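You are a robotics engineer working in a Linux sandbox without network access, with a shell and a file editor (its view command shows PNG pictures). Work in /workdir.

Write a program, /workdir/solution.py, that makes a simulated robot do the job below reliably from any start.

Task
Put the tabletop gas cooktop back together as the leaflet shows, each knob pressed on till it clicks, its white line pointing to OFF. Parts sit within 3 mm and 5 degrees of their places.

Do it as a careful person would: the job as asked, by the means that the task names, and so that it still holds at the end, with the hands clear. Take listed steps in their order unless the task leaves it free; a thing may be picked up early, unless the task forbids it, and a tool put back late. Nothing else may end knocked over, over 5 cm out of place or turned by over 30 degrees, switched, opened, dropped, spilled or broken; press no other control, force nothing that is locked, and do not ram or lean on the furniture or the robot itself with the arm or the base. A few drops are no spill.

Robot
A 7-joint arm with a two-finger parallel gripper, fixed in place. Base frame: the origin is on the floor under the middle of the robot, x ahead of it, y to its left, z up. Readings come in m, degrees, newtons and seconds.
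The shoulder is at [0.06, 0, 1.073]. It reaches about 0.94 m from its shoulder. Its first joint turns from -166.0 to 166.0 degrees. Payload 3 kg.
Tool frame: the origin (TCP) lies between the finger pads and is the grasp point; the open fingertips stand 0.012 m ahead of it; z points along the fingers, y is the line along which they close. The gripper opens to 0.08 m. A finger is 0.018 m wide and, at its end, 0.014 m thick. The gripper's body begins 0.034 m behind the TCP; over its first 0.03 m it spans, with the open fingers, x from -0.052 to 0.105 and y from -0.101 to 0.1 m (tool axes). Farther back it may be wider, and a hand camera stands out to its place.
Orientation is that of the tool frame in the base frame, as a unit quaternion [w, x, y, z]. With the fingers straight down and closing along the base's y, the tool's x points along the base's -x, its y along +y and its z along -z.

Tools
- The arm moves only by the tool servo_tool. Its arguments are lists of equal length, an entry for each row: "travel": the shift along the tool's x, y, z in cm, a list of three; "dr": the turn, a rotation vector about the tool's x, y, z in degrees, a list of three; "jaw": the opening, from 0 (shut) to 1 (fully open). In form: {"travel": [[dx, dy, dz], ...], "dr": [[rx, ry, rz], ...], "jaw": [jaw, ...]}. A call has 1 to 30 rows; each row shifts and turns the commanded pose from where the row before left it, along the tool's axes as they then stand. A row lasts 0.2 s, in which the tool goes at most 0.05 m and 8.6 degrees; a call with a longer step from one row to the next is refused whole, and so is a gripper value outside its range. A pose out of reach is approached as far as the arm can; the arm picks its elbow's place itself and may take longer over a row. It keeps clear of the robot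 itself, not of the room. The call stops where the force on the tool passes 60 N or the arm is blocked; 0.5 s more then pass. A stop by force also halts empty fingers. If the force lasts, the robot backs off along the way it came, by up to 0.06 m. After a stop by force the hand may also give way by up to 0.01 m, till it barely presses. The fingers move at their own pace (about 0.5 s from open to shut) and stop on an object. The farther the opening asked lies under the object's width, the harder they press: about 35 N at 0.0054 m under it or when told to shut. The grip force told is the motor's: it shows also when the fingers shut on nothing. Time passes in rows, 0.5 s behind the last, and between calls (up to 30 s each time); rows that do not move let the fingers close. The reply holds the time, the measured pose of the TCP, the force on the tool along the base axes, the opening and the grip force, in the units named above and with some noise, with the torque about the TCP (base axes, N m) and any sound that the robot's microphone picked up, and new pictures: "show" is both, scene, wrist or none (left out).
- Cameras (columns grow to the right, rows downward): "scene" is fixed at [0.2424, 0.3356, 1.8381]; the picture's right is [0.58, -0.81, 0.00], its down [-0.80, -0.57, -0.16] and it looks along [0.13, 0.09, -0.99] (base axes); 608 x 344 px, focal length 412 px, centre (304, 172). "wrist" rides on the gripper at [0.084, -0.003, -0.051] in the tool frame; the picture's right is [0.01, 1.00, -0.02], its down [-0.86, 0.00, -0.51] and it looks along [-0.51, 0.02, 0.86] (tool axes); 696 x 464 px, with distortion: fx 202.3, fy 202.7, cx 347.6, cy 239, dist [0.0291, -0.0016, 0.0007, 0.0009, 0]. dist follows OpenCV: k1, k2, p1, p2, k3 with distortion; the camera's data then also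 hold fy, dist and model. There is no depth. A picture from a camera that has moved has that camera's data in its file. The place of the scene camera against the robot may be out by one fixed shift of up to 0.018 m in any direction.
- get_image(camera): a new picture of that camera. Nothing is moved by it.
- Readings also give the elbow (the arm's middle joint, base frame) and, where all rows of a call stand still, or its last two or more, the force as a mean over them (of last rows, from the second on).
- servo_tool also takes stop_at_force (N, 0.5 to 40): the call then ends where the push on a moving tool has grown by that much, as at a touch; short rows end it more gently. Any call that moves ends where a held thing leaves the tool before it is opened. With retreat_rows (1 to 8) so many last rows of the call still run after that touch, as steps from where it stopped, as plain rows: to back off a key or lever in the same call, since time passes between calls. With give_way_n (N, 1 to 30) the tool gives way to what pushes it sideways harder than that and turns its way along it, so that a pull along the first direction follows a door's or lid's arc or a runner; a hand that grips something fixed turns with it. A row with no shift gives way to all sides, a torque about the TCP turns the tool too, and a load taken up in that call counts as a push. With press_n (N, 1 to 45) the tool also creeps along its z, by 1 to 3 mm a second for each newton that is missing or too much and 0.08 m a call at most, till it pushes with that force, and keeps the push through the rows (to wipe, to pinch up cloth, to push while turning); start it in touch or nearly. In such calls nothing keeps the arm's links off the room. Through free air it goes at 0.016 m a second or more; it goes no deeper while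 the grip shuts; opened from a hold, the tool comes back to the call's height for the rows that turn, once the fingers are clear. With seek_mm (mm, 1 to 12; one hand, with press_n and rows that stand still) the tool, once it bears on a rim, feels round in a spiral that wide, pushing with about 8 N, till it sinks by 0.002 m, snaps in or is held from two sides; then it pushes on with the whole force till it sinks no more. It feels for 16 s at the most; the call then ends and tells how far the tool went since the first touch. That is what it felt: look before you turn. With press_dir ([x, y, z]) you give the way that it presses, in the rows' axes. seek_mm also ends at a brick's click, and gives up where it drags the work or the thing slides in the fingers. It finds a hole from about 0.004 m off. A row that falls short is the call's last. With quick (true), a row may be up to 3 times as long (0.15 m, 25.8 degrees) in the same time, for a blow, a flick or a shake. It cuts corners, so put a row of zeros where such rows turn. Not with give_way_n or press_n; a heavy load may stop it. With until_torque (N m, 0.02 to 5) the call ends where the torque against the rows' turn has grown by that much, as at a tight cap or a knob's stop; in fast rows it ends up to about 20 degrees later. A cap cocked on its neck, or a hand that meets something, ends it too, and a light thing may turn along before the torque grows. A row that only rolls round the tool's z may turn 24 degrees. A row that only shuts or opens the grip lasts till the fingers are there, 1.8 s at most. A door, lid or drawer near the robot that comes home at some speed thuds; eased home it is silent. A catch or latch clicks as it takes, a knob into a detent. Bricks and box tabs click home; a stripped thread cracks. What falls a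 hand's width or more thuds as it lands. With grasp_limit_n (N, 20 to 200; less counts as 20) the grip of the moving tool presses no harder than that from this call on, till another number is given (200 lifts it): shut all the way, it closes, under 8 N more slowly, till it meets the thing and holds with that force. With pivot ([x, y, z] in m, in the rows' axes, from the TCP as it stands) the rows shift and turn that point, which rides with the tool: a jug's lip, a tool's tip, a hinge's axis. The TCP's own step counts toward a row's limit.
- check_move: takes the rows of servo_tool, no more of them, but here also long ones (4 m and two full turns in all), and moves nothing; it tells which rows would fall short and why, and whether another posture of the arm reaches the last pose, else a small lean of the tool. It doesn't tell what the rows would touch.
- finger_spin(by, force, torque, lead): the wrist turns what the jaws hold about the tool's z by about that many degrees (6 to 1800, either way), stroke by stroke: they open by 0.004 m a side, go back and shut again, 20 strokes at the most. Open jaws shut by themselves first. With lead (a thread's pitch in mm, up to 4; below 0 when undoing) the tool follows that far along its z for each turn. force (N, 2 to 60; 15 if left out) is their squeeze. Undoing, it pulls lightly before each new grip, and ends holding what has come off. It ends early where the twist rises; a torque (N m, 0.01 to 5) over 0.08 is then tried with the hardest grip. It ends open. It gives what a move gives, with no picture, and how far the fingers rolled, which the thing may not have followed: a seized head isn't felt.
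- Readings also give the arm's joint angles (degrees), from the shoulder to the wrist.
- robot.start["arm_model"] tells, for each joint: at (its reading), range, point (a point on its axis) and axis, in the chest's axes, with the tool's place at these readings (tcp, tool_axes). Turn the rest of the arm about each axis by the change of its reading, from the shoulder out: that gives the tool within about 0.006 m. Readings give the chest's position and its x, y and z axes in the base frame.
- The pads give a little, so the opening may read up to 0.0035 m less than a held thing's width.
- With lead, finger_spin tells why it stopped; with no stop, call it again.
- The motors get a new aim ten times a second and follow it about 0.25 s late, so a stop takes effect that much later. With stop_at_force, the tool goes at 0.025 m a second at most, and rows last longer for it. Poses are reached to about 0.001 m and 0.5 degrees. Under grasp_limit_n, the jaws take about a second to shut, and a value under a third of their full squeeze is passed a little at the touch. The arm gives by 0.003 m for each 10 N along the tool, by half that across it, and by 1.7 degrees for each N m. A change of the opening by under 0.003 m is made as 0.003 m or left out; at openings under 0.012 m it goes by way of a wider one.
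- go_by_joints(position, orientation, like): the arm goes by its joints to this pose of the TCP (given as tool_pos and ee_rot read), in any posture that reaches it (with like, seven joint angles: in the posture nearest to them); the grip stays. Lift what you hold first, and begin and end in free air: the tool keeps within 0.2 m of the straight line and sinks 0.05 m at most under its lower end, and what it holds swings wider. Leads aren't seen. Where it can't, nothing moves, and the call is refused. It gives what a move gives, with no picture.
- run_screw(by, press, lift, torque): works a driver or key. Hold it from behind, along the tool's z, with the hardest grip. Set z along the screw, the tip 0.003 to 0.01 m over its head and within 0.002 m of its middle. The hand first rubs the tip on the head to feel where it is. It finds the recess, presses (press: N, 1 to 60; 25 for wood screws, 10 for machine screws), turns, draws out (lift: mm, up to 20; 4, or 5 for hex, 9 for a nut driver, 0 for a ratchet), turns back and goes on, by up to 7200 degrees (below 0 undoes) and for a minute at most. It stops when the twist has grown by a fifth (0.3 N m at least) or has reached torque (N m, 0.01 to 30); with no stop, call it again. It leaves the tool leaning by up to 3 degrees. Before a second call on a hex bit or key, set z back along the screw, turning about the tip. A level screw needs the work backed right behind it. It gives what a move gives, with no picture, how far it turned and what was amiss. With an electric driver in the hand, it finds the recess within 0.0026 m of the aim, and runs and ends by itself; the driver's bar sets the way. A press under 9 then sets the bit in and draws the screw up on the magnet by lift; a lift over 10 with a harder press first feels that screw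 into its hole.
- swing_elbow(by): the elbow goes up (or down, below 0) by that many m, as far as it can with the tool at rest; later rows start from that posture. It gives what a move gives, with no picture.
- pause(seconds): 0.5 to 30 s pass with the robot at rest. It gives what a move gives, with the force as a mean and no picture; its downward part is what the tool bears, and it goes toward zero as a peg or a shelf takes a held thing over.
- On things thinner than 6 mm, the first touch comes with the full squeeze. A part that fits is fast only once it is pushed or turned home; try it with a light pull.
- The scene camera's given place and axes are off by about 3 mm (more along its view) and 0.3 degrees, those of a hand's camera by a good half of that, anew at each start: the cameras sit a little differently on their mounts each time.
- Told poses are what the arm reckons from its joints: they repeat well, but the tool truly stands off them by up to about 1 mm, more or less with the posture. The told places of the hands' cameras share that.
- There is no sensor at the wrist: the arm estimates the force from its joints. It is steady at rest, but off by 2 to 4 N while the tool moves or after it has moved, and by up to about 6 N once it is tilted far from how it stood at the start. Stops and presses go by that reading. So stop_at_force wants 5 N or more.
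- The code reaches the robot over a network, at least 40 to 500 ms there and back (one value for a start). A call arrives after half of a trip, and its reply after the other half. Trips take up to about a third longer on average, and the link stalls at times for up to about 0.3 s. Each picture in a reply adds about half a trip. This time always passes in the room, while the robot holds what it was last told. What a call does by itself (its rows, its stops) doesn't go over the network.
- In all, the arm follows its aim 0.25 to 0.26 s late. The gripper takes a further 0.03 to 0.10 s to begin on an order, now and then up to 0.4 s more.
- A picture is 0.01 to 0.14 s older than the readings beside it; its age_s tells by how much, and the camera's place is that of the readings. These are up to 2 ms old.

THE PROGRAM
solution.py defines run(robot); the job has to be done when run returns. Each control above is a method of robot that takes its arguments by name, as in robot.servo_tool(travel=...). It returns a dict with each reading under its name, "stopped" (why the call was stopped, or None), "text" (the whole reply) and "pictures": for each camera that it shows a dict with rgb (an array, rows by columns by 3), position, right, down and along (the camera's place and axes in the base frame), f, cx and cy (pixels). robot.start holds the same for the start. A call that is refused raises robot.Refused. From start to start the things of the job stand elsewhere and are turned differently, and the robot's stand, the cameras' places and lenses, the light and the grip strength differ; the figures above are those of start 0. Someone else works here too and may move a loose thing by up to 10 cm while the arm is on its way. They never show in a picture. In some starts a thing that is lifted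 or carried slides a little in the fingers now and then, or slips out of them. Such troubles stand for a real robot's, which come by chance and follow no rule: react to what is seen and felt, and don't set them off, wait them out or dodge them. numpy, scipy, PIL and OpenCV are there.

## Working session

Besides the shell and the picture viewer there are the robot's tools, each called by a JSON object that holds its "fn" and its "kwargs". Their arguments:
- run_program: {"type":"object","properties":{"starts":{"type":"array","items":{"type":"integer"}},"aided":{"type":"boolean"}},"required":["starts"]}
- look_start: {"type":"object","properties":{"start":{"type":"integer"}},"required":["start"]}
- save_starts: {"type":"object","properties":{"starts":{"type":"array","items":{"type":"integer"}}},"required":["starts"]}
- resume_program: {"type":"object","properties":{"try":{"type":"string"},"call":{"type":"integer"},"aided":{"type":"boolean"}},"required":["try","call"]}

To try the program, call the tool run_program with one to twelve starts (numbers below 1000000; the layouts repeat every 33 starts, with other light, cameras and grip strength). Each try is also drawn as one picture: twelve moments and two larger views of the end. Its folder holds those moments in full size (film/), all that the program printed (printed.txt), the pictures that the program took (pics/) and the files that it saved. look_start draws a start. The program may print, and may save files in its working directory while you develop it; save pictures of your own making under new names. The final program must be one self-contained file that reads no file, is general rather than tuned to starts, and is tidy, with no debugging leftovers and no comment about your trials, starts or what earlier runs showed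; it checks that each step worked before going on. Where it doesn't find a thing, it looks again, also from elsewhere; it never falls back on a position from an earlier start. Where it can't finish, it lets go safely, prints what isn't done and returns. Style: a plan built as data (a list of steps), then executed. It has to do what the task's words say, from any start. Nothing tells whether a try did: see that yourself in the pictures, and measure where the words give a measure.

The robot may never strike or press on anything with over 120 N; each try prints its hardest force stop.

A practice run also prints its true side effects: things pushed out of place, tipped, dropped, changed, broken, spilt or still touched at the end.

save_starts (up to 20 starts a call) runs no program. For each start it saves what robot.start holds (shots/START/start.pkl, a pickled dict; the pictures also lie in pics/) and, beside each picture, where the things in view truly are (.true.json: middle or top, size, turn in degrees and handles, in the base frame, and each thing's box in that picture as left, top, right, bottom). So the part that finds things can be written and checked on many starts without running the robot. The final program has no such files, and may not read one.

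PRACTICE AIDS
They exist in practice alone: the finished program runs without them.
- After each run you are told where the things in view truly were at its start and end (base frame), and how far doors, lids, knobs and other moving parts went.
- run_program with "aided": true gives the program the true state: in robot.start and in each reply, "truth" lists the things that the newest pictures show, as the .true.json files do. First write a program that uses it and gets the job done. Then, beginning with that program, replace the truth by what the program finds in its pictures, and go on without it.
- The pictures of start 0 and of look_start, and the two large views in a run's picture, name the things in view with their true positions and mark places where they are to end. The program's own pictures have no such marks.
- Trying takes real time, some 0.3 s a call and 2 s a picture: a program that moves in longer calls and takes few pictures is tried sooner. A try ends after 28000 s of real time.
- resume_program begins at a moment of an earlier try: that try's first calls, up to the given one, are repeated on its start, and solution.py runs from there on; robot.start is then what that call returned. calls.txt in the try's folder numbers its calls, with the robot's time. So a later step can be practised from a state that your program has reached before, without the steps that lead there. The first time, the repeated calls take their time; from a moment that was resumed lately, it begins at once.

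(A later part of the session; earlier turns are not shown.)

```bash
cd /workdir && cat src/c_world.py src/d_arm.py
```

```text
# ---------------------------------------------------------------------------- the worktop

@dataclass(eq=False)
class Part:
    shape: Shape
    pose: np.ndarray
    score: float = 0.0
    fitted: object = None   # the step by which it was put in its place
    visits: int = 0         # how often the hand has come for it in vain

    @property
    def overturned(self):
        return lean(self.pose) > 60


def ground(points):
    """The level of the bare plate, board or table under points of the cooktop's frame."""
    xy = points[..., :2]
    level = np.where((np.abs(xy - BOARD_MIDDLE) < BOARD).all(-1), BOARD_LEVEL, TABLE_LEVEL)
    return np.where((np.abs(xy) < PLATE).all(-1), 0.0, level)


def off_board(pose, cooktop):
    return bool(ground(apply(inverse(cooktop), pose[:3, 3])) == TABLE_LEVEL)


def perched(shape, pose, cooktop):
    """Whether a pose has the shape on its side on top of other things, where it couldn't stay."""
    points = apply(inverse(cooktop) @ pose, shape.edges[:, :3])
    return 55 < lean(pose) < 135 and (points[:, 2] - ground(points)).min() > 7


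class Relief:
    """A height map of the worktop with the things on it."""
    CELL, HALF = 2.0, np.array([760.0, 460.0])
    MARGINS = (8, 5, 3, 1)

    def __init__(self, cooktop, leaflets, bodies):
        self.cooktop, self.to_cooktop = cooktop, inverse(cooktop)
        xs, ys = (np.arange(-h, h + 1, self.CELL) for h in self.HALF)
        cells = grid(xs, ys, [0]).reshape(len(xs), len(ys), 3)
        self.solid = ground(cells).astype(np.float32)
        for shape, pose in bodies:
            points = apply(self.to_cooktop @ pose, shape.cloud)
            np.maximum.at(self.solid, self.index(points), points[:, 2])
        self.core = cv2.erode(self.solid, np.ones((3, 3), np.uint8))
        local = np.array([apply(inverse(pose) @ cooktop, cells) for pose in leaflets])
        self.leaflet = (np.clip((local[..., 1] + 15) * 1.85, 0, 280) * (np.abs(local[..., 0]) < 225)).max(0)
        heights = np.maximum(self.solid, TABLE_LEVEL + self.leaflet).astype(np.float32)
        self.grown = {m: cv2.dilate(heights, cv2.getStructuringElement(cv2.MORPH_ELLIPSE, (m | 1, m | 1)))
                      + m / 2 for m in self.MARGINS}

    def index(self, points):
        cells = np.round((np.clip(points[..., :2], -self.HALF, self.HALF) + self.HALF) / self.CELL)
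        return cells[..., 0].astype(int), cells[..., 1].astype(int)

    def taken(self, points, level):
        """Where, of places in the cooktop's frame, something stands up from a level."""
        return self.grown[3][self.index(points)] > level + 3.7

    def over(self, heights, points):
        points = apply(self.to_cooktop, points)
        return float((points[..., 2] - heights[self.index(points)]).min())

    def headroom(self, points, margin=None):
        """How far the points could sink before they touch, or come within the margin."""
        return self.over(self.grown[margin] if margin else self.solid, points)

    def room(self, points):
        """The widest margin that the points keep, or 0."""
        return next((m for m in self.MARGINS if self.headroom(points, m) > 0), 0)

    def stuck(self, points):
        """Whether any of the points lies well inside something."""
        return self.over(self.core, points) < 0

    def rested(self, shape, pose):
        """The pose raised or lowered till the shape rests on, or nests in, what is there."""
        points = apply(pose, shape.cloud)
        return shifted(pose, -UP * min(self.over(self.solid, points), self.over(self.core, points), key=abs))


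def darkness(colours, brass):
    """How much like the black, or the brass, parts colours are."""
    if brass:
        return np.log((colours[..., :2].mean(-1) + 25) / (colours[..., 2] + 25)) - 0.3 * np.log(colours[..., 2] + 25)
    return -np.log(colours.max(-1) + 25)


def part_spots(shape, view, relief, centre, half, count):
    """Places around a centre at which something of the shape's size and colour lies."""
    cell, spots = 2.5, []
    height = 8 if shape.kind == "support" else 0.7 * shape.height
    hole = {"bowl": 0.45, "support": 0.89}.get(shape.kind, 0) * shape.radius
    steps = np.arange(-36, 37) * cell
    radii = np.hypot(*np.meshgrid(steps, steps))
    body = (radii < shape.radius) & (radii >= hole)
    around = ~body & (radii < shape.radius + 11) & (radii > hole - 11)
    kernel = (body / body.sum() - around / around.sum()).astype(np.float32)
    centre = apply(relief.to_cooktop, centre)
    for level in (BOARD_LEVEL, 0):
        plane = relief.cooktop @ frame((*centre[:2], level + height))
        points, colours, valid = view.plan(plane, np.add(half, shape.radius), cell)
        dark = darkness(colours, shape.colour == "brass")
        dark[~valid] = np.median(dark[valid]) if valid.any() else 0
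        score = cv2.filter2D(dark, -1, kernel)
        local = apply(relief.to_cooktop, points)
        score[(ground(local) == 0) != (level == 0)] = 0
        score[(relief.leaflet[relief.index(local)] > 20) | (local[..., 1] < TABLE_FRONT)] = 0
        if shape.kind in ("cap", "knob"):       # what is known to be in their line of sight is as dark
            ways = apply(relief.to_cooktop, view.eye) - local
            taken = relief.taken(local, level) | relief.taken(local - ways * level / ways[..., 2:], 0)
            score *= (1 - 0.7 * cv2.filter2D(taken.astype(np.float32), -1, body / body.sum())) ** 2
        spots += [(score[i], points[i] - UP * height) for i in peaks(score, count, 9) if score[i] > 0.1]
    return [place for _, place in sorted(spots, key=lambda s: -s[0])[:count]]


def has_colour(shape, pose, view, others):
    """Whether the inside of the shape's outline is brass or black, as the shape is."""
    rows = trace(shape, pose, view, others).rows
    rows = rows[rows[:, 16] >= 0]
    if len(rows) < 8:
        return False
    colours = view.sample(view.project(apply(pose, rows[:, :3] - 2.5 * rows[:, 12:15]))[None])[0]
    red, green, blue = np.percentile(colours, 35, 0)
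    if shape.colour == "brass":
        return green > 25 and blue < (0.62 if green < 165 else 0.93) * min(red, green)  # glare bleaches it
    return max(red, green, blue) < 125 and min(red, green) - blue < 45


# The other ways in which small parts can come to rest, as (tilt, turn about their own axis).
KNOB_FALLS = [(122, 0), (101, 20), (86, 45), (85, 67), (93, 90), (47, 0), (47, 45), (47, 90)]
FALLS = {"head": [(180, 0), (90, 0)],
         "cap": [(90, 0)],
         "knob": [(180, 0)] + sorted({(tilt, (end + side * turn) % 360) for tilt, turn in KNOB_FALLS
                                      for end in (0, 180) for side in (1, -1)})}


def postures(shape, tilted):
    """Ways in which the shape may lie: upright at any turn, or else leaning or fallen over."""
    yaws = np.arange(0, max(shape.period, 1), 10 if shape.kind == "support" else 20)
    if not tilted:
        return [frame(yaw=yaw) for yaw in yaws]
    most = min(28.0, np.degrees(np.arcsin(min(1.0, 20 / shape.radius))))
    tilts = [direction(a) * most * k for a in range(0, 360, 45) for k in (0.5, 1)]
    return ([frame(tilt=t) @ frame(yaw=yaw) for t in tilts for yaw in yaws]
            + [frame(yaw=yaw, tilt=(0, tilt, 0)) @ frame(yaw=turn) for tilt, turn in FALLS.get(shape.kind, ())
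               for yaw in (yaws if tilt == 180 else range(0, 360, 15))])


LYING = (8, 8, 4, 8, 8, 15)         # spread of a pose that may lean
STANDING = (8, 8, 1, 0.5, 0.5, 15)  # and of one that stands flat on a known level


def stripe_contrast(pose, views):
    """How much brighter than its sides the place of a knob's white line is."""
    points = apply(pose, grid([-3.8, 0, 3.8], [5, 8.5, 12], [26.1])).reshape(3, 3, 3)
    shades = [view.sample(view.project(points)).min(-1) for view in views]
    return float(np.mean([s[1] - (s[0] + s[2]) / 2 for s in shades]))


def shows_foot(shape, pose, view):
    """Whether a view shows the sharp near edge of the foot of a cap that lies upside down."""
    facing = bearing(apply(inverse(pose), view.eye))
    points = [[direction(facing + angle) * (shape.radius - 8.5 + offset) for angle in range(-88, 90, 3)]
              for offset in np.arange(-3.75, 4, 1.5)]
    shades = view.sample(view.project(apply(pose, points))).reshape(6, 6, -1).mean(2)
    return np.median(np.abs(np.diff(shades, 2, axis=0)).max(0) / (shades.mean(0) + 10)) > 0.16


def faced(shape, pose, views, others):
    """Of the poses that have the same outline, the one that the details in the views speak for."""
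    if shape.kind in ("bowl", "support"):
        return pose
    pose = fit([shape], pose, views, LYING, others, reaches=(4, 3, 2))
    if shape.kind == "knob":
        return max((pose, pose @ frame(yaw=180)), key=lambda p: stripe_contrast(p, views))
    twin = fit([shape], pose @ frame(2 * shape.hub, tilt=(180, 0, 0)), views, LYING, others, reaches=(4, 3, 2))
    up, down = sorted((pose, twin), key=lean)
    if shape.kind == "cap" and lean(up) < 45:
        return down if any(shows_foot(shape, down, view) for view in views) else up
    return down if agreement(shape, down, views, others) > agreement(shape, up, views, others) + 0.05 else up


def refine(shape, start, views, relief, others):
    """The part that is fitted from a start, flat unless it agrees clearly better when it leans."""
    start = faced(shape, start, views, others)
    free = fit([shape], start, views, LYING, others)
    afloat = gap(free, relief.rested(shape, free))
    fits = [Part(shape, free, agreement(shape, free, views, others) - 0.04 - 0.03 * max(0.0, afloat - 4))]
    for pose in (start, free):
        if not 12 < lean(pose) < 168:
            flat = frame(pose[:3, 3], bearing(pose[:, 0]), (180 * (lean(pose) > 90), 0, 0))
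            flat = fit([shape], relief.rested(shape, flat), views, STANDING, others, reaches=(3, 2, 1.5, 1.5))
            fits.append(Part(shape, flat, agreement(shape, flat, views, others)))
    best = max(fits, key=lambda p: p.score)
    if perched(shape, best.pose, relief.cooktop) or not has_colour(shape, best.pose, views[-1], others):
        best.score = 0.0
    elif best.overturned or off_board(best.pose, relief.cooktop):
        best.score *= max(distinctness(shape, best.pose, view, others) for view in views)
    return best


def part_at(shape, place, views, relief, others, tilted=False):
    """The best fit of the shape near a place."""
    poses = [relief.rested(shape, shifted(p, place - p[:3, :3] @ shape.middle))
             for p in postures(shape, tilted)]
    poses = [p for p in poses if not perched(shape, p, relief.cooktop)]
    steps = range(-10, 11, 2) if tilted or shape.period else range(-18, 19, 2)
    shifts = grid(steps, steps, [0])
    groups = [[p for p in poses if low <= lean(p) < high] for low, high in ((0, 35), (35, 60), (60, 181))]
    starts = [start for group, count in zip(groups, (4 if tilted else 2, 2, 4))
              for start in best_starts(shape, group, shifts, views[-1], 2, others, count)]
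    return max((refine(shape, s, views, relief, others) for s in starts),
               key=lambda p: p.score, default=Part(shape, frame(place)))


# ---------------------------------------------------------------------------- the arm

FINGERS_DOWN = np.diag([-1.0, 1.0, -1.0, 1.0])
OPEN = 80.0
FINGERTIPS = 12.0               # ahead of the TCP


class Trouble(Exception):
    """A step went wrong in a way that a new attempt may mend."""


def hand_frame(place, heading, pitch=0.0):
    """A tool pose: fingers down, tipped by `pitch` toward `heading`, the camera behind them."""
    return frame(place, heading, (0, -pitch, 0)) @ FINGERS_DOWN


@functools.lru_cache(maxsize=32)
def hand_points(opening):
    """Points on the faces of the hand, in the tool frame."""
    found = []
    for number, (low, high) in enumerate(hand_boxes(opening)):
        spacing = 4 if number < 6 else 8
        points = grid(*[np.linspace(a, b, int((b - a) / spacing) + 2) for a, b in zip(low, high)])
        found.append(points[(np.isclose(points, high) | np.isclose(points, low) & (True, True, False)).any(1)])
    return np.vstack(found)


class Arm:
    """Moves the robot and keeps its latest readings."""
    TWISTS = (-105.0, 200.0)    # headings of the hand, from the way out, that the last joint allows

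    def __init__(self, robot):
        self.robot, self.reading, self.opening = robot, robot.start, OPEN
        model = robot.start["arm_model"]
        joints = np.array(model["point"]) * 1000
        self.shoulder = joints[0] + np.array(robot.start["chest position"]) * 1000
        self.span = np.linalg.norm(joints[3] - joints[0]) + np.linalg.norm(joints[4] - joints[3])
        wrist = (np.array(model["tcp"]) * 1000 - joints[4]) @ np.array(model["tool_axes"]).T
        self.wrist_length, self.wrist_offset = wrist[2], np.hypot(*wrist[:2])
        self.camera = inverse(self.pose) @ View(robot.start["pictures"]["wrist"]).told
        self.correction = np.eye(4)
        self.aim = self.pose        # the commanded pose
        self.clicks = 0             # how many have been heard

    @property
    def pose(self):
        w, x, y, z = self.reading["ee_rot"]
        pose = frame(np.array(self.reading["tool_pos"]) * 1000)
        pose[:3, :3] = Rotation.from_quat([x, y, z, w]).as_matrix()
        return pose

    @property
    def width(self):
        return self.reading["width"] * 1000

    @property
    def push(self):
        """The force with which the tool bears down."""
        return self.reading["contact_force"][2]

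    def look(self):
        picture = self.robot.get_image(camera="wrist")["pictures"]["wrist"]
        view = View(picture, None, self.width, self.correction)
        view.tool = view.told @ inverse(self.camera)
        return view

    def azimuth(self, place):
        return bearing(place - self.shoulder)

    def attitude(self, pose):
        """The heading of the hand, and its tilt as a level rotation vector."""
        level = (pose @ FINGERS_DOWN)[:3, :3]
        tilt = unit(np.cross(UP, level[:, 2])) * lean(level)
        return bearing(rotation(-tilt) @ level[:, 0]), tilt

    def twist(self, pose):
        return wrap(self.attitude(pose)[0] - self.azimuth(pose[:3, 3]), -132)

    def slack(self, pose):
        """How far from stretched the arm is at a pose."""
        offset = pose[:3, 3] - self.wrist_length * pose[:3, 2] - self.shoulder
        axial = offset @ pose[:3, 2]
        return self.span - np.hypot(axial, np.sqrt(offset @ offset - axial ** 2) - self.wrist_offset)

    def reaches(self, pose, slack=3.0):
        return self.slack(pose) > slack and self.TWISTS[0] < self.twist(pose) < self.TWISTS[1]

    def path(self, start, goal, stride):
        """Poses along a straight line, with the hand turning the way that its last joint can."""
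        (first, tilt), (last, goal_tilt) = self.attitude(start), self.attitude(goal)
        turn = wrap(last - first)
        if abs(turn) > 25:
            turn = (self.twist(goal) - self.twist(start)
                    + self.azimuth(goal[:3, 3]) - self.azimuth(start[:3, 3]))
        count = int(max(gap(start, goal) / stride, np.hypot(turn, np.linalg.norm(goal_tilt - tilt)) / 7.5)) + 1
        return [frame(start[:3, 3] + (goal - start)[:3, 3] * k, tilt=tilt + (goal_tilt - tilt) * k)
                @ hand_frame((0, 0, 0), first + turn * k) for k in np.arange(1, count + 1) / count]

    def servo(self, poses, **options):
        """Leads the commanded pose through poses, a row each, and tells why that was stopped."""
        for first in range(0, len(poses), 30):
            chain = [self.aim] + poses[first:first + 30]
            rows = [inverse(a) @ b for a, b in zip(chain, chain[1:])]
            self.reading = self.robot.servo_tool(
                travel=[(row[:3, 3] / 10).tolist() for row in rows],
                dr=[rotation_vector(row).tolist() for row in rows],
                jaw=[self.opening / OPEN] * len(rows), **options)
            self.clicks += bool(re.search(r"heard:.*(snap|click)", self.reading["text"]))
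            if self.reading["stopped"]:
                self.aim = self.pose
                return self.reading["stopped"]
            self.aim = self.pose if "out of reach" in self.reading["text"] else chain[-1]
        return None

    def move(self, goal, stride=40.0, **options):
        return self.servo(self.path(self.aim, goal, stride), **options)

    def go(self, goal, stride=40.0, **options):
        """Moves through free air to a pose."""
        for _ in range(3):
            stopped = self.move(goal, stride, **options)
            if stopped:
                raise Trouble(f"the arm was stopped: {stopped}")
            if gap(self.pose, goal) < 2.2 and angle_between(self.pose, goal) < 1.2:
                self.trim(0.25)
                return
            self.trim(1)
        if gap(self.pose, goal) > 5 or angle_between(self.pose, goal) > 4:
            raise Trouble("the arm didn't get to its aim")

    def trim(self, share):
        """Makes later moves allow for a share of what the tool now stands off its aim."""
        error = inverse(self.aim) @ self.pose
        self.aim = self.aim @ frame(error[:3, 3] * share, tilt=rotation_vector(error) * share)

    def feel(self, goal, force=7.0):
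        """Creeps toward a pose, and tells whether it met something on the way."""
        return bool(self.move(goal, 1.5, stop_at_force=force))

    def set_opening(self, opening):
        self.opening = min(opening, OPEN)
        self.servo([self.aim])
```

```bash
cd /workdir && sed -n 1,420p src/e_job.py
```

```text
# ---------------------------------------------------------------------------- grasps

@dataclass
class Grasp:
    tool: np.ndarray        # the tool in the part's frame
    width: float            # of the part between the fingers
    cost: float
    fits: bool              # whether the part can be fitted in this grasp, or only set down
    rib: tuple = None       # the (middle, normal, thickness) of a flat piece that the fingers close on

    @property
    def opening(self):
        return min(self.width + 13, OPEN)

    def outcome(self, in_hand, width):
        """How a part sits in the hand once the fingers have closed to a width; None if they missed it."""
        if self.rib and abs(width - self.rib[2] + 0.5) < 2.5:
            middle, normal = apply(in_hand, self.rib[0]), in_hand[:3, :3] @ self.rib[1]
            axis = np.cross(normal, (0, np.sign(normal[1]), 0))
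            squared = turned(in_hand, unit(axis) * np.degrees(np.arcsin(np.linalg.norm(axis))), middle)
            return shifted(squared, (0, -middle[1], 0))
        return in_hand if abs(width - self.width + 0.5) < (2.5 if self.fits else self.width / 2) else None


PITCHES = (0, 10, -10, 20, -20, 30, -30, 40, -40, 48, -48)


def pinch(tips, heading, pitch):
    """A tool pose at which the fingers' lowest corners close at the place `tips`."""
    sine, cosine = np.sin(np.radians(pitch)), np.cos(np.radians(pitch))
    tcp = tips + UP * (FINGERTIPS * cosine + 9 * abs(sine)) - direction(heading) * 3 * sine
    return hand_frame(tcp, heading, pitch)


@functools.lru_cache(maxsize=None)
def grasps(shape):
    """Ways to take an upright part."""
    found = []

    def add(place, tips, heading, width, cost=0.0, fitting_pitch=-1, roll=0, rib=None):
        for pitch in PITCHES:
            tool = pinch(place + UP * tips, heading, pitch)
            tool = turned(tool, direction(heading) * roll, place + UP * (tips + 6))
            found.append(Grasp(tool, width, cost + (pitch / 20) ** 2 + abs(pitch) / 20 + abs(roll) / 3,
                               abs(pitch) <= fitting_pitch, rib))

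    middle = np.zeros(3)
    if shape.kind == "bowl":
        for angle, side in itertools.product(range(0, 360, 15), (90, -90)):
            add(direction(angle) * (shape.radius - 1.5), 5.5, angle + side, 3, fitting_pitch=30)
    elif shape.kind in ("head", "cap"):
        for heading in range(0, 360, 15):
            add(middle, 6.5, heading, 2 * shape.radius, fitting_pitch=20)
    elif shape.kind == "support":
        for angle, back in itertools.product((45, 135, 225, 315), (180, 0)):
            inner, outer = (direction(angle) * r for r in (0.7 * shape.radius - 15, shape.radius - 10))
            add(inner, 40, angle + back, 7, fitting_pitch=45)
            add(outer, 38, angle + back, 7, cost=3, fitting_pitch=45)
            for skew in (-36, -18, 18, 36):
                add(outer, 38, angle + back + skew, 7 + abs(skew) / 2.2, cost=4 + abs(skew) / 4,
                    rib=(outer + UP * 45, direction(angle + 90), 7))
    else:
        bar = (UP * 19, direction(0), 13)
        for heading in (90, 270):
            add(middle, 12.5, heading, 13, fitting_pitch=10, rib=bar)
            for end in (-10, 10):
                add(direction(90) * end, 12.5, heading, 13, cost=3, rib=bar)
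        for heading in range(0, 360, 15):
            add(middle, 1.5, heading, 34, cost=3)
            across = np.abs(direction(heading)[:2])
            for roll in (0, 11, -11, 22, -22):
                add(middle, 13 + abs(roll) / 6, heading, min(across @ (31.5, 13), 33),
                    cost=1 + 6 * across.prod(), roll=roll, rib=bar)
    return found


def rim_grasps(part):
    """Ways to take an overturned part across its rim; the best let the hand turn it back farthest."""
    shape, found = part.shape, []
    base = frame(shape.hub, tilt=(180, 0, 0))
    if lean(part.pose) < 150:
        base = inverse(part.pose) @ frame(apply(part.pose, shape.hub), bearing(part.pose[:, 2]))
    for heading, pitch in itertools.product(range(0, 360, 15), PITCHES):
        tool = base @ pinch(-UP * (8 if shape is KNOB else 4.3), heading, pitch)
        left = min(lean(hand_frame((0, 0, 0), 0, p) @ inverse(tool)) for p in (40, -48))
        found.append(Grasp(tool, 2 * shape.radius, left / 2 + 30 * abs(tool[2, 1]), False))
    return found


# ---------------------------------------------------------------------------- the plan

@dataclass
class Step:
    name: str
    shape: Shape
    seat: tuple             # of the part's foot, in the cooktop's frame
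    entry: float            # the height over the seat at which the part begins to engage
    on: Shape = None        # the part that it has to be centred on
    clicks: bool = False


PLAN = [
    Step("large drip bowl", LARGE_BOWL, (*LARGE_BURNER, 0), 16),
    Step("small drip bowl", SMALL_BOWL, (*SMALL_BURNER, 0), 16),
    Step("large burner head", LARGE_HEAD, (*LARGE_BURNER, 7), 9),
    Step("small burner head", SMALL_HEAD, (*SMALL_BURNER, 7), 9),
    Step("large burner cap", LARGE_CAP, (*LARGE_BURNER, 21.2), 7, on=LARGE_HEAD),
    Step("small burner cap", SMALL_CAP, (*SMALL_BURNER, 21.2), 7, on=SMALL_HEAD),
    Step("large pan support", LARGE_SUPPORT, (*LARGE_BURNER, 0), 18, on=LARGE_BOWL),
    Step("small pan support", SMALL_SUPPORT, (*SMALL_BURNER, 0), 18, on=SMALL_BOWL),
    Step("left knob", KNOB, (*LEFT_STEM, 2.2), 13, clicks=True),
    Step("right knob", KNOB, (*RIGHT_STEM, 2.2), 13, clicks=True),
]
LAST_LOOK = [step for step in PLAN if step.shape.kind == "support"]     # these lie loosely on top
ATTEMPTS = 12
VANTAGES = [(0, -100, 230, 0), (0, -130, 210, 40), (0, -130, 210, -40), (0, -170, 170, 0)]   # x, y, z, turn
LEDGES = np.array([frame((x, -68, 0), 90) for x in (-160, -110, 110, 160)])     # the camera can dip there
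PLAY = 0.6                  # how far off the middle of what it goes onto a part may be aimed
SEEN = 0.6                  # the agreement from which a fit is believed


# ---------------------------------------------------------------------------- the job

class Job:
    def __init__(self, robot):
        self.arm = Arm(robot)
        self.cooktop = None
        self.leaflets = []      # the poses in which the leaflet may stand
        self.parts = []
        self.doubted = []       # finds that a closer look or the hand didn't bear out
        self.bound_for = self.arm.pose
        self.failed = []        # where the hand was bound for when trouble came
        self.vantages = itertools.cycle(VANTAGES)
        self.held = None        # the part in the fingers
        self.in_hand = None     # its pose in the tool frame
        self.as_taken = None    # that pose when the fingers closed
        self.grip = 0.0         # and their opening then

    # ------------------------------------------------------------------ what is where

    def bodies(self, *without):
        """The cooktop and the parts that lie on it or about it, as (shape, pose) pairs."""
        fixed = [(shape, self.cooktop @ pose) for shape, pose in [(HOUSING, frame()), *FITTINGS.members]]
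        return fixed + [(p.shape, p.pose) for p in self.parts if p not in without and p is not self.held]

    def loose_parts(self, *without):
        return [p for p in self.parts if not p.fitted and p not in without]

    def relief(self, *without):
        return Relief(self.cooktop, self.leaflets, self.bodies(*without))

    def assembly(self):
        return Assembly(FITTINGS.members + [(p.shape, inverse(self.cooktop) @ p.pose)
                                            for p in self.parts if p.fitted])

    def wanted(self, shape):
        """How many parts of a shape aren't accounted for."""
        return sum(s.shape is shape for s in PLAN) - sum(p.shape is shape for p in self.parts)

    def search(self, sights, half, stale=()):
        """Takes up the missing parts that show around the centres of (view, centre) pairs.

        The `stale` parts stay where they were last seen unless they show clearly.
        """
        self.parts = [p for p in self.parts if p not in stale]
        relief, others, found = self.relief(), self.bodies(), []
        in_bowls = [apply(p.pose, direction(angle) * 0.65 * p.shape.radius)      # black on black
                    for p in self.parts if p.shape.kind == "bowl" and p.fitted for angle in range(0, 360, 30)]
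        in_bowls = [(place, view) for view, centre in sights for place in in_bowls
                    if np.linalg.norm(place - centre) < half[0]]
        for shape in dict.fromkeys(s.shape for s in PLAN if self.wanted(s.shape)):
            plain = [(place, view) for view, centre in sights
                     for place in part_spots(shape, view, relief, centre, half, 4)]
            for spots, tilted in ((plain, False), (plain, True), (in_bowls, True)):
                if not any(p.shape is shape and self.credit(p) > SEEN + 0.1 and self.vacant(p) for p in found):
                    found += [part_at(shape, place, [view], relief, others, tilted) for place, view in spots]
        found += [Part(p.shape, p.pose, min(p.score, SEEN + 0.15)) for p in stale]
        for part in sorted(found, key=lambda p: -self.credit(p)):
            if part.score > SEEN - 0.15 and self.wanted(part.shape) and self.vacant(part):
                self.parts.append(part)

    def doubts(self, part):
        """How often such a find at this place has come to nothing."""
        return sum(p.shape is part.shape and gap(p.pose, part.pose) < 20 for p in self.doubted)

    def credit(self, part):
        """A find's agreement, less what makes it unlikely."""
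        against = off_board(part.pose, self.cooktop) + self.doubts(part)
        return part.score - min(lean(part.pose), 30) / 300 - 0.15 * against

    def vacant(self, part):
        """Whether no known loose part lies where this one seems to."""
        return all(gap(part.pose, p.pose) > 0.6 * min(part.shape.radius, p.shape.radius) + 8
                   for p in self.parts if not p.fitted)

    # ------------------------------------------------------------------ getting about

    def swept(self):
        """The points of the hand and its load, in the tool frame."""
        points = hand_points(max(self.arm.width, self.arm.opening))
        if self.held:
            points = np.vstack([points, apply(self.in_hand, self.held.shape.cloud[::3])])
        return points

    def travel(self, goal):
        """Goes up as far as needed, across and down to a pose."""
        start, points, relief, self.bound_for = self.arm.aim, self.swept(), self.relief(), goal
        middle = self.cooktop @ frame((0, -170, 0))
        front = [frame(middle[:3, 3] - p[:3, 3]) @ p for p in (start, goal)]
        routes = []
        for penalty, stops in ((0, []), (40, front[:1]), (40, front[1:]), (60, front)):
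            corners = [shifted(p, UP * (self.cooktop[2, 3] - p[2, 3])) for p in [start, *stops, goal]]
            poses = corners[:1] + [p for a, b in zip(corners, corners[1:]) for p in self.arm.path(a, b, 10)]
            cloud = np.array([apply(p, points) for p in poses])
            rise = max(14 - relief.headroom(cloud, 8), self.cooktop[2, 3] + 15 - cloud[..., 2].min())
            level = self.cooktop[2, 3] + rise
            corners = [shifted(p, UP * rise) for p in corners]
            corners[0][2, 3], corners[-1][2, 3] = max(level, start[2, 3]), max(level, goal[2, 3])
            if all(self.arm.slack(shifted(p, UP * rise)) > 1 for p in poses):
                routes.append((max(level, min(start[2, 3], goal[2, 3])) + penalty, corners))
                if level <= max(start[2, 3], goal[2, 3]) + 40:
                    break
        if not routes:
            raise Trouble("no clear way leads to the aim")
        for corner in min(routes, key=lambda r: r[0])[1]:
            if gap(corner, self.arm.aim) > 1.5 or angle_between(corner, self.arm.aim) > 1:
                self.arm.go(corner, 30 if self.held else 45)
        if gap(goal, self.arm.aim) > 1.5:
            self.arm.go(goal, 15, stop_at_force=12)

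    def failures(self, tool):
        """How often the hand has had trouble at about this pose."""
        return sum(gap(tool, pose) < 45 and angle_between(tool, pose) < 20 for pose in self.failed)

    def within_reach(self, pose):
        """The pose drawn toward the robot as far as it has to be."""
        while self.arm.slack(pose) < 15:
            pose = shifted(pose, -10 * direction(self.arm.azimuth(pose[:3, 3])))
        return pose

    def viewpoint(self, target, heading, elevation, distance, pitch=0.0):
        eye = target + distance * (UP * np.sin(np.radians(elevation))
                                   - direction(heading) * np.cos(np.radians(elevation)))
        pose = hand_frame((0, 0, 0), heading, pitch)
        return shifted(pose, eye - apply(pose, self.arm.camera[:3, 3]))

    def look_at(self, target, turn=0.0, distance=190.0):
        """A view of a place, from as near and as steep as the arm can manage."""
        relief, points = self.relief(), hand_points(OPEN)
        self.arm.opening = OPEN
        for drawn, farther, swing, (elevation, pitch) in itertools.product(
                (False, True), (1, 1.25, 1.6, 2), (turn, turn / 2), ((65, 0), (52, 0), (45, 10), (38, 20))):
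            pose = self.viewpoint(target, self.arm.azimuth(target) + swing, elevation, distance * farther, pitch)
            pose = self.within_reach(pose) if drawn else pose
            if (self.arm.reaches(pose, 12) and self.failures(pose) < 2
                    and relief.headroom(apply(pose, points), 8) > 15):
                self.travel(pose)
                return self.arm.look()
        raise Trouble("the camera can't be brought to the place")

    # ------------------------------------------------------------------ finding things

    def find_cooktop(self):
        """Looks for the cooktop with the scene camera, then round about with the hand's."""
        arm = self.arm
        scene = View(arm.robot.get_image(camera="scene")["pictures"]["scene"])
        score, pose = find_cooktop(scene, arm.shoulder + (300, 0, 0), FITTINGS)
        azimuths = [arm.azimuth(pose[:3, 3])] if score > 0.4 else []
        for azimuth in azimuths + [0, 45, 90, 20, -25, -70]:
            if arm.pose[2, 3] < arm.shoulder[2] - 100:
                arm.go(shifted(arm.pose, UP * (arm.shoulder[2] - arm.pose[2, 3])))
            arm.go(hand_frame(arm.shoulder + direction(azimuth) * 490 + UP * 40, azimuth), 45)
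            view = arm.look()
            score, pose = find_cooktop(view, arm.shoulder + direction(azimuth) * 650, FITTINGS)
            if score > 0.55:
                self.cooktop, self.leaflets = pose, find_leaflet([], pose)
                return
        raise Trouble("the cooktop isn't to be seen")

    def views_all_round(self):
        target, back = apply(self.cooktop, (0, -25, 0)), bearing(self.cooktop[:, 1])
        self.arm.opening, views = OPEN, []
        for turn, elevation, distance, pitch in ((0, 42, 230, 22), (-70, 68, 220, 0), (70, 68, 220, 0),
                                                 (165, 92, 200, -28)):
            self.travel(self.within_reach(self.viewpoint(target, back + turn, elevation, distance, pitch)))
            views.append(self.arm.look())
        return views

    def calibrate(self):
        """Measures the cooktop from all round, and with it how the camera truly sits on the hand."""
        views = self.views_all_round()
        steps = np.arange(-12, 13, 1.5)
        start = best_starts(FITTINGS, [self.cooktop @ frame((0, 0, z)) for z in (-6, 0, 6)],
                            grid(steps, steps, [0]), views[1], 1.5)[0]
        pose = fit([FITTINGS, HOUSING], start, views, LEVEL, reaches=(7, 6, 5, 4, 3, 2),
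                   camera_spread=(2, 2, 3, 0.2, 0.2, 0.2))
        if agreement(FITTINGS, pose, views) < 0.5:
            raise Trouble("the cooktop looks different from near")
        self.cooktop = pose
        pose = shifted(pose, UP * (self.feel_plate() - pose[2, 3]))
        self.cooktop = fit([FITTINGS], pose, views, (20, 20, 0.1, 0.01, 0.01, 10), reaches=(4, 3, 2, 2, 1.5, 1.5),
                           camera_spread=(2, 2, 3, 0.2, 0.2, 0.2))
        self.arm.correction = inverse(views[0].told) @ views[0].camera

    def feel_plate(self):
        """The height of the plate, felt with the fingertips."""
        pose = hand_frame(apply(self.cooktop, (0, -50, FINGERTIPS + 9)), bearing(self.cooktop[:, 1]))
        self.arm.opening = 14
        self.travel(pose)
        if not self.arm.feel(shifted(pose, -UP * 19), 6):
            raise Trouble("the plate isn't felt where it is seen")
        return self.arm.pose[2, 3] - FINGERTIPS

    def survey(self):
        """Looks over the worktop for all loose parts, each time from other places."""
        aside, ahead, height, turn = next(self.vantages)
        back, sights = bearing(self.cooktop[:, 1]), []
        on_the_left = apply(inverse(self.cooktop), self.arm.pose[:3, 3])[0] < 0
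        self.arm.opening = OPEN
        for x in (-330, 0, 330) if on_the_left else (330, 0, -330):
            pose = hand_frame(apply(self.cooktop, (x + aside, ahead, height)), back + turn)
            self.travel(self.within_reach(pose))
            sights.append((self.arm.look(), apply(self.cooktop, (x * 1.15, -20, 0))))
        if len(self.leaflets) > 1:
            self.leaflets = find_leaflet([view for view, _ in sights], self.cooktop)
        self.search(sights, (210, 250), self.loose_parts())

    def refresh(self, view, target):
        """Checks the other loose parts in a view of one, and looks nearby for those that have gone."""
        for part in self.loose_parts(target):
            others = self.bodies(part)
            if gap(part.pose, view.camera) > 330 or trace(part.shape, part.pose, view, others).share < 0.7:
                continue
            if refine(part.shape, part.pose, [view], self.relief(part), others).score < SEEN - 0.15:
                self.search([(view, part.pose[:3, 3])], (130, 130), [part])

    def measure(self, part, views):
        """Updates a loose part's pose from views of it, and tells whether they bear it out."""
        relief, others = self.relief(part), self.bodies(part)
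        best = refine(part.shape, part.pose, views, relief, others)
        place = apply(part.pose, part.shape.middle)
        for tilted in (False, True):
            if best.score < 0.8:
                best = max(best, part_at(part.shape, place, views, relief, others, tilted), key=lambda p: p.score)
        if best.score > SEEN:
            if not part.shape.period:
                best.pose = best.pose @ frame(yaw=bearing((inverse(best.pose) @ part.pose)[:, 0]))
            part.pose, part.score = best.pose, best.score
        return best.score > SEEN

    def doubt(self, part):
        self.parts.remove(part)
        self.doubted.append(part)

    def locate(self, shape, near):
        """The loose part of a shape that is next to a pose, seen from close by, and the views of it."""
        def nearest():
            return min((p for p in self.loose_parts() if p.shape is shape),
                       key=lambda p: (p.visits > 1, gap(p.pose, near)), default=None)

        if nearest() and nearest().visits > 2:
            self.doubt(nearest())
        if self.wanted(shape):
            self.survey()
        missing, distance, first = self.wanted(shape), 150 + shape.radius, nearest()
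        for looks_left in (2, 1, 0):
            part = nearest()
            if not part or self.wanted(shape) > missing:
                break
            part.visits += 1
            turn = (0, -50, 40)[self.doubts(part) % 3]
            views = [self.look_at(part.pose[:3, 3], turn, distance)]
            seen = self.measure(part, views)
            if seen:
                self.refresh(views[0], part)
            if seen and lean(part.pose) > 3:
                views.append(self.look_at(part.pose[:3, 3], turn + 60, distance))
                seen = self.measure(part, views)
            if seen:
                return part, views
            self.doubt(part)
            if looks_left:
                self.search([(views[-1], first.pose[:3, 3])], (130, 130))
        raise Trouble("it isn't where it was seen")

    # ------------------------------------------------------------------ choosing a grasp

    def strain(self, tool, points, relief):
        """What speaks against a pose of the hand; infinite where it can't be taken."""
        if not self.arm.reaches(tool):
            return np.inf
        room = relief.room(apply(tool, points))
        return ({8: 0, 5: 0.7, 3: 3, 1: 10, 0: np.inf}[room] + abs(self.arm.twist(tool)) / 120
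                + (max(0.0, 25 - self.arm.slack(tool)) / 10) ** 2 + min(self.failures(tool), 4) ** 3 / 3)

    def seats(self, step):
        """The poses in which a step's part is in its place."""
        return [self.cooktop @ frame(step.seat, yaw) for yaw in range(0, 360, step.shape.period or 15)]

    def rests(self, part):
        """Poses at a free place on the board, near the arm, where a part can be set down."""
        relief, reach = self.relief(part), part.shape.radius + 22
        disc = grid(np.arange(-reach, reach, 5), np.arange(-reach, reach, 5), [BOARD_LEVEL + 1])
        disc = disc[np.hypot(disc[:, 0], disc[:, 1]) < reach]
        spots = grid(np.arange(-400, 401, 20), np.arange(-180, 100, 10), [0])
        spots = spots[(np.abs(spots[:, :2] - BOARD_MIDDLE) < BOARD - part.shape.radius - 5).all(1)]
        free = [apply(self.cooktop, s + UP * BOARD_LEVEL) for s in spots
                if relief.headroom(apply(self.cooktop, disc + s)) > 0]
        free.sort(key=lambda s: np.linalg.norm(s - self.arm.shoulder) + 0.3 * np.linalg.norm(s - part.pose[:3, 3]))
        back = bearing(self.cooktop[:, 0])
        return [frame(s, back + yaw) for s in free[:12:4] for yaw in range(0, 360, 30)]

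    def best_goal(self, goals, in_hand, opening, relief):
        """The easiest of a part's goal poses for the way it is held, and its strain."""
        points, best = hand_points(opening), (np.inf, None)
        tools = [(goal, goal @ inverse(in_hand)) for goal in goals]
        for goal, tool in sorted(tools, key=lambda g: abs(self.arm.twist(g[1]))):
            if abs(self.arm.twist(tool)) / 120 < best[0]:
                best = min(best, (self.strain(tool, points, relief), goal), key=lambda b: b[0])
```

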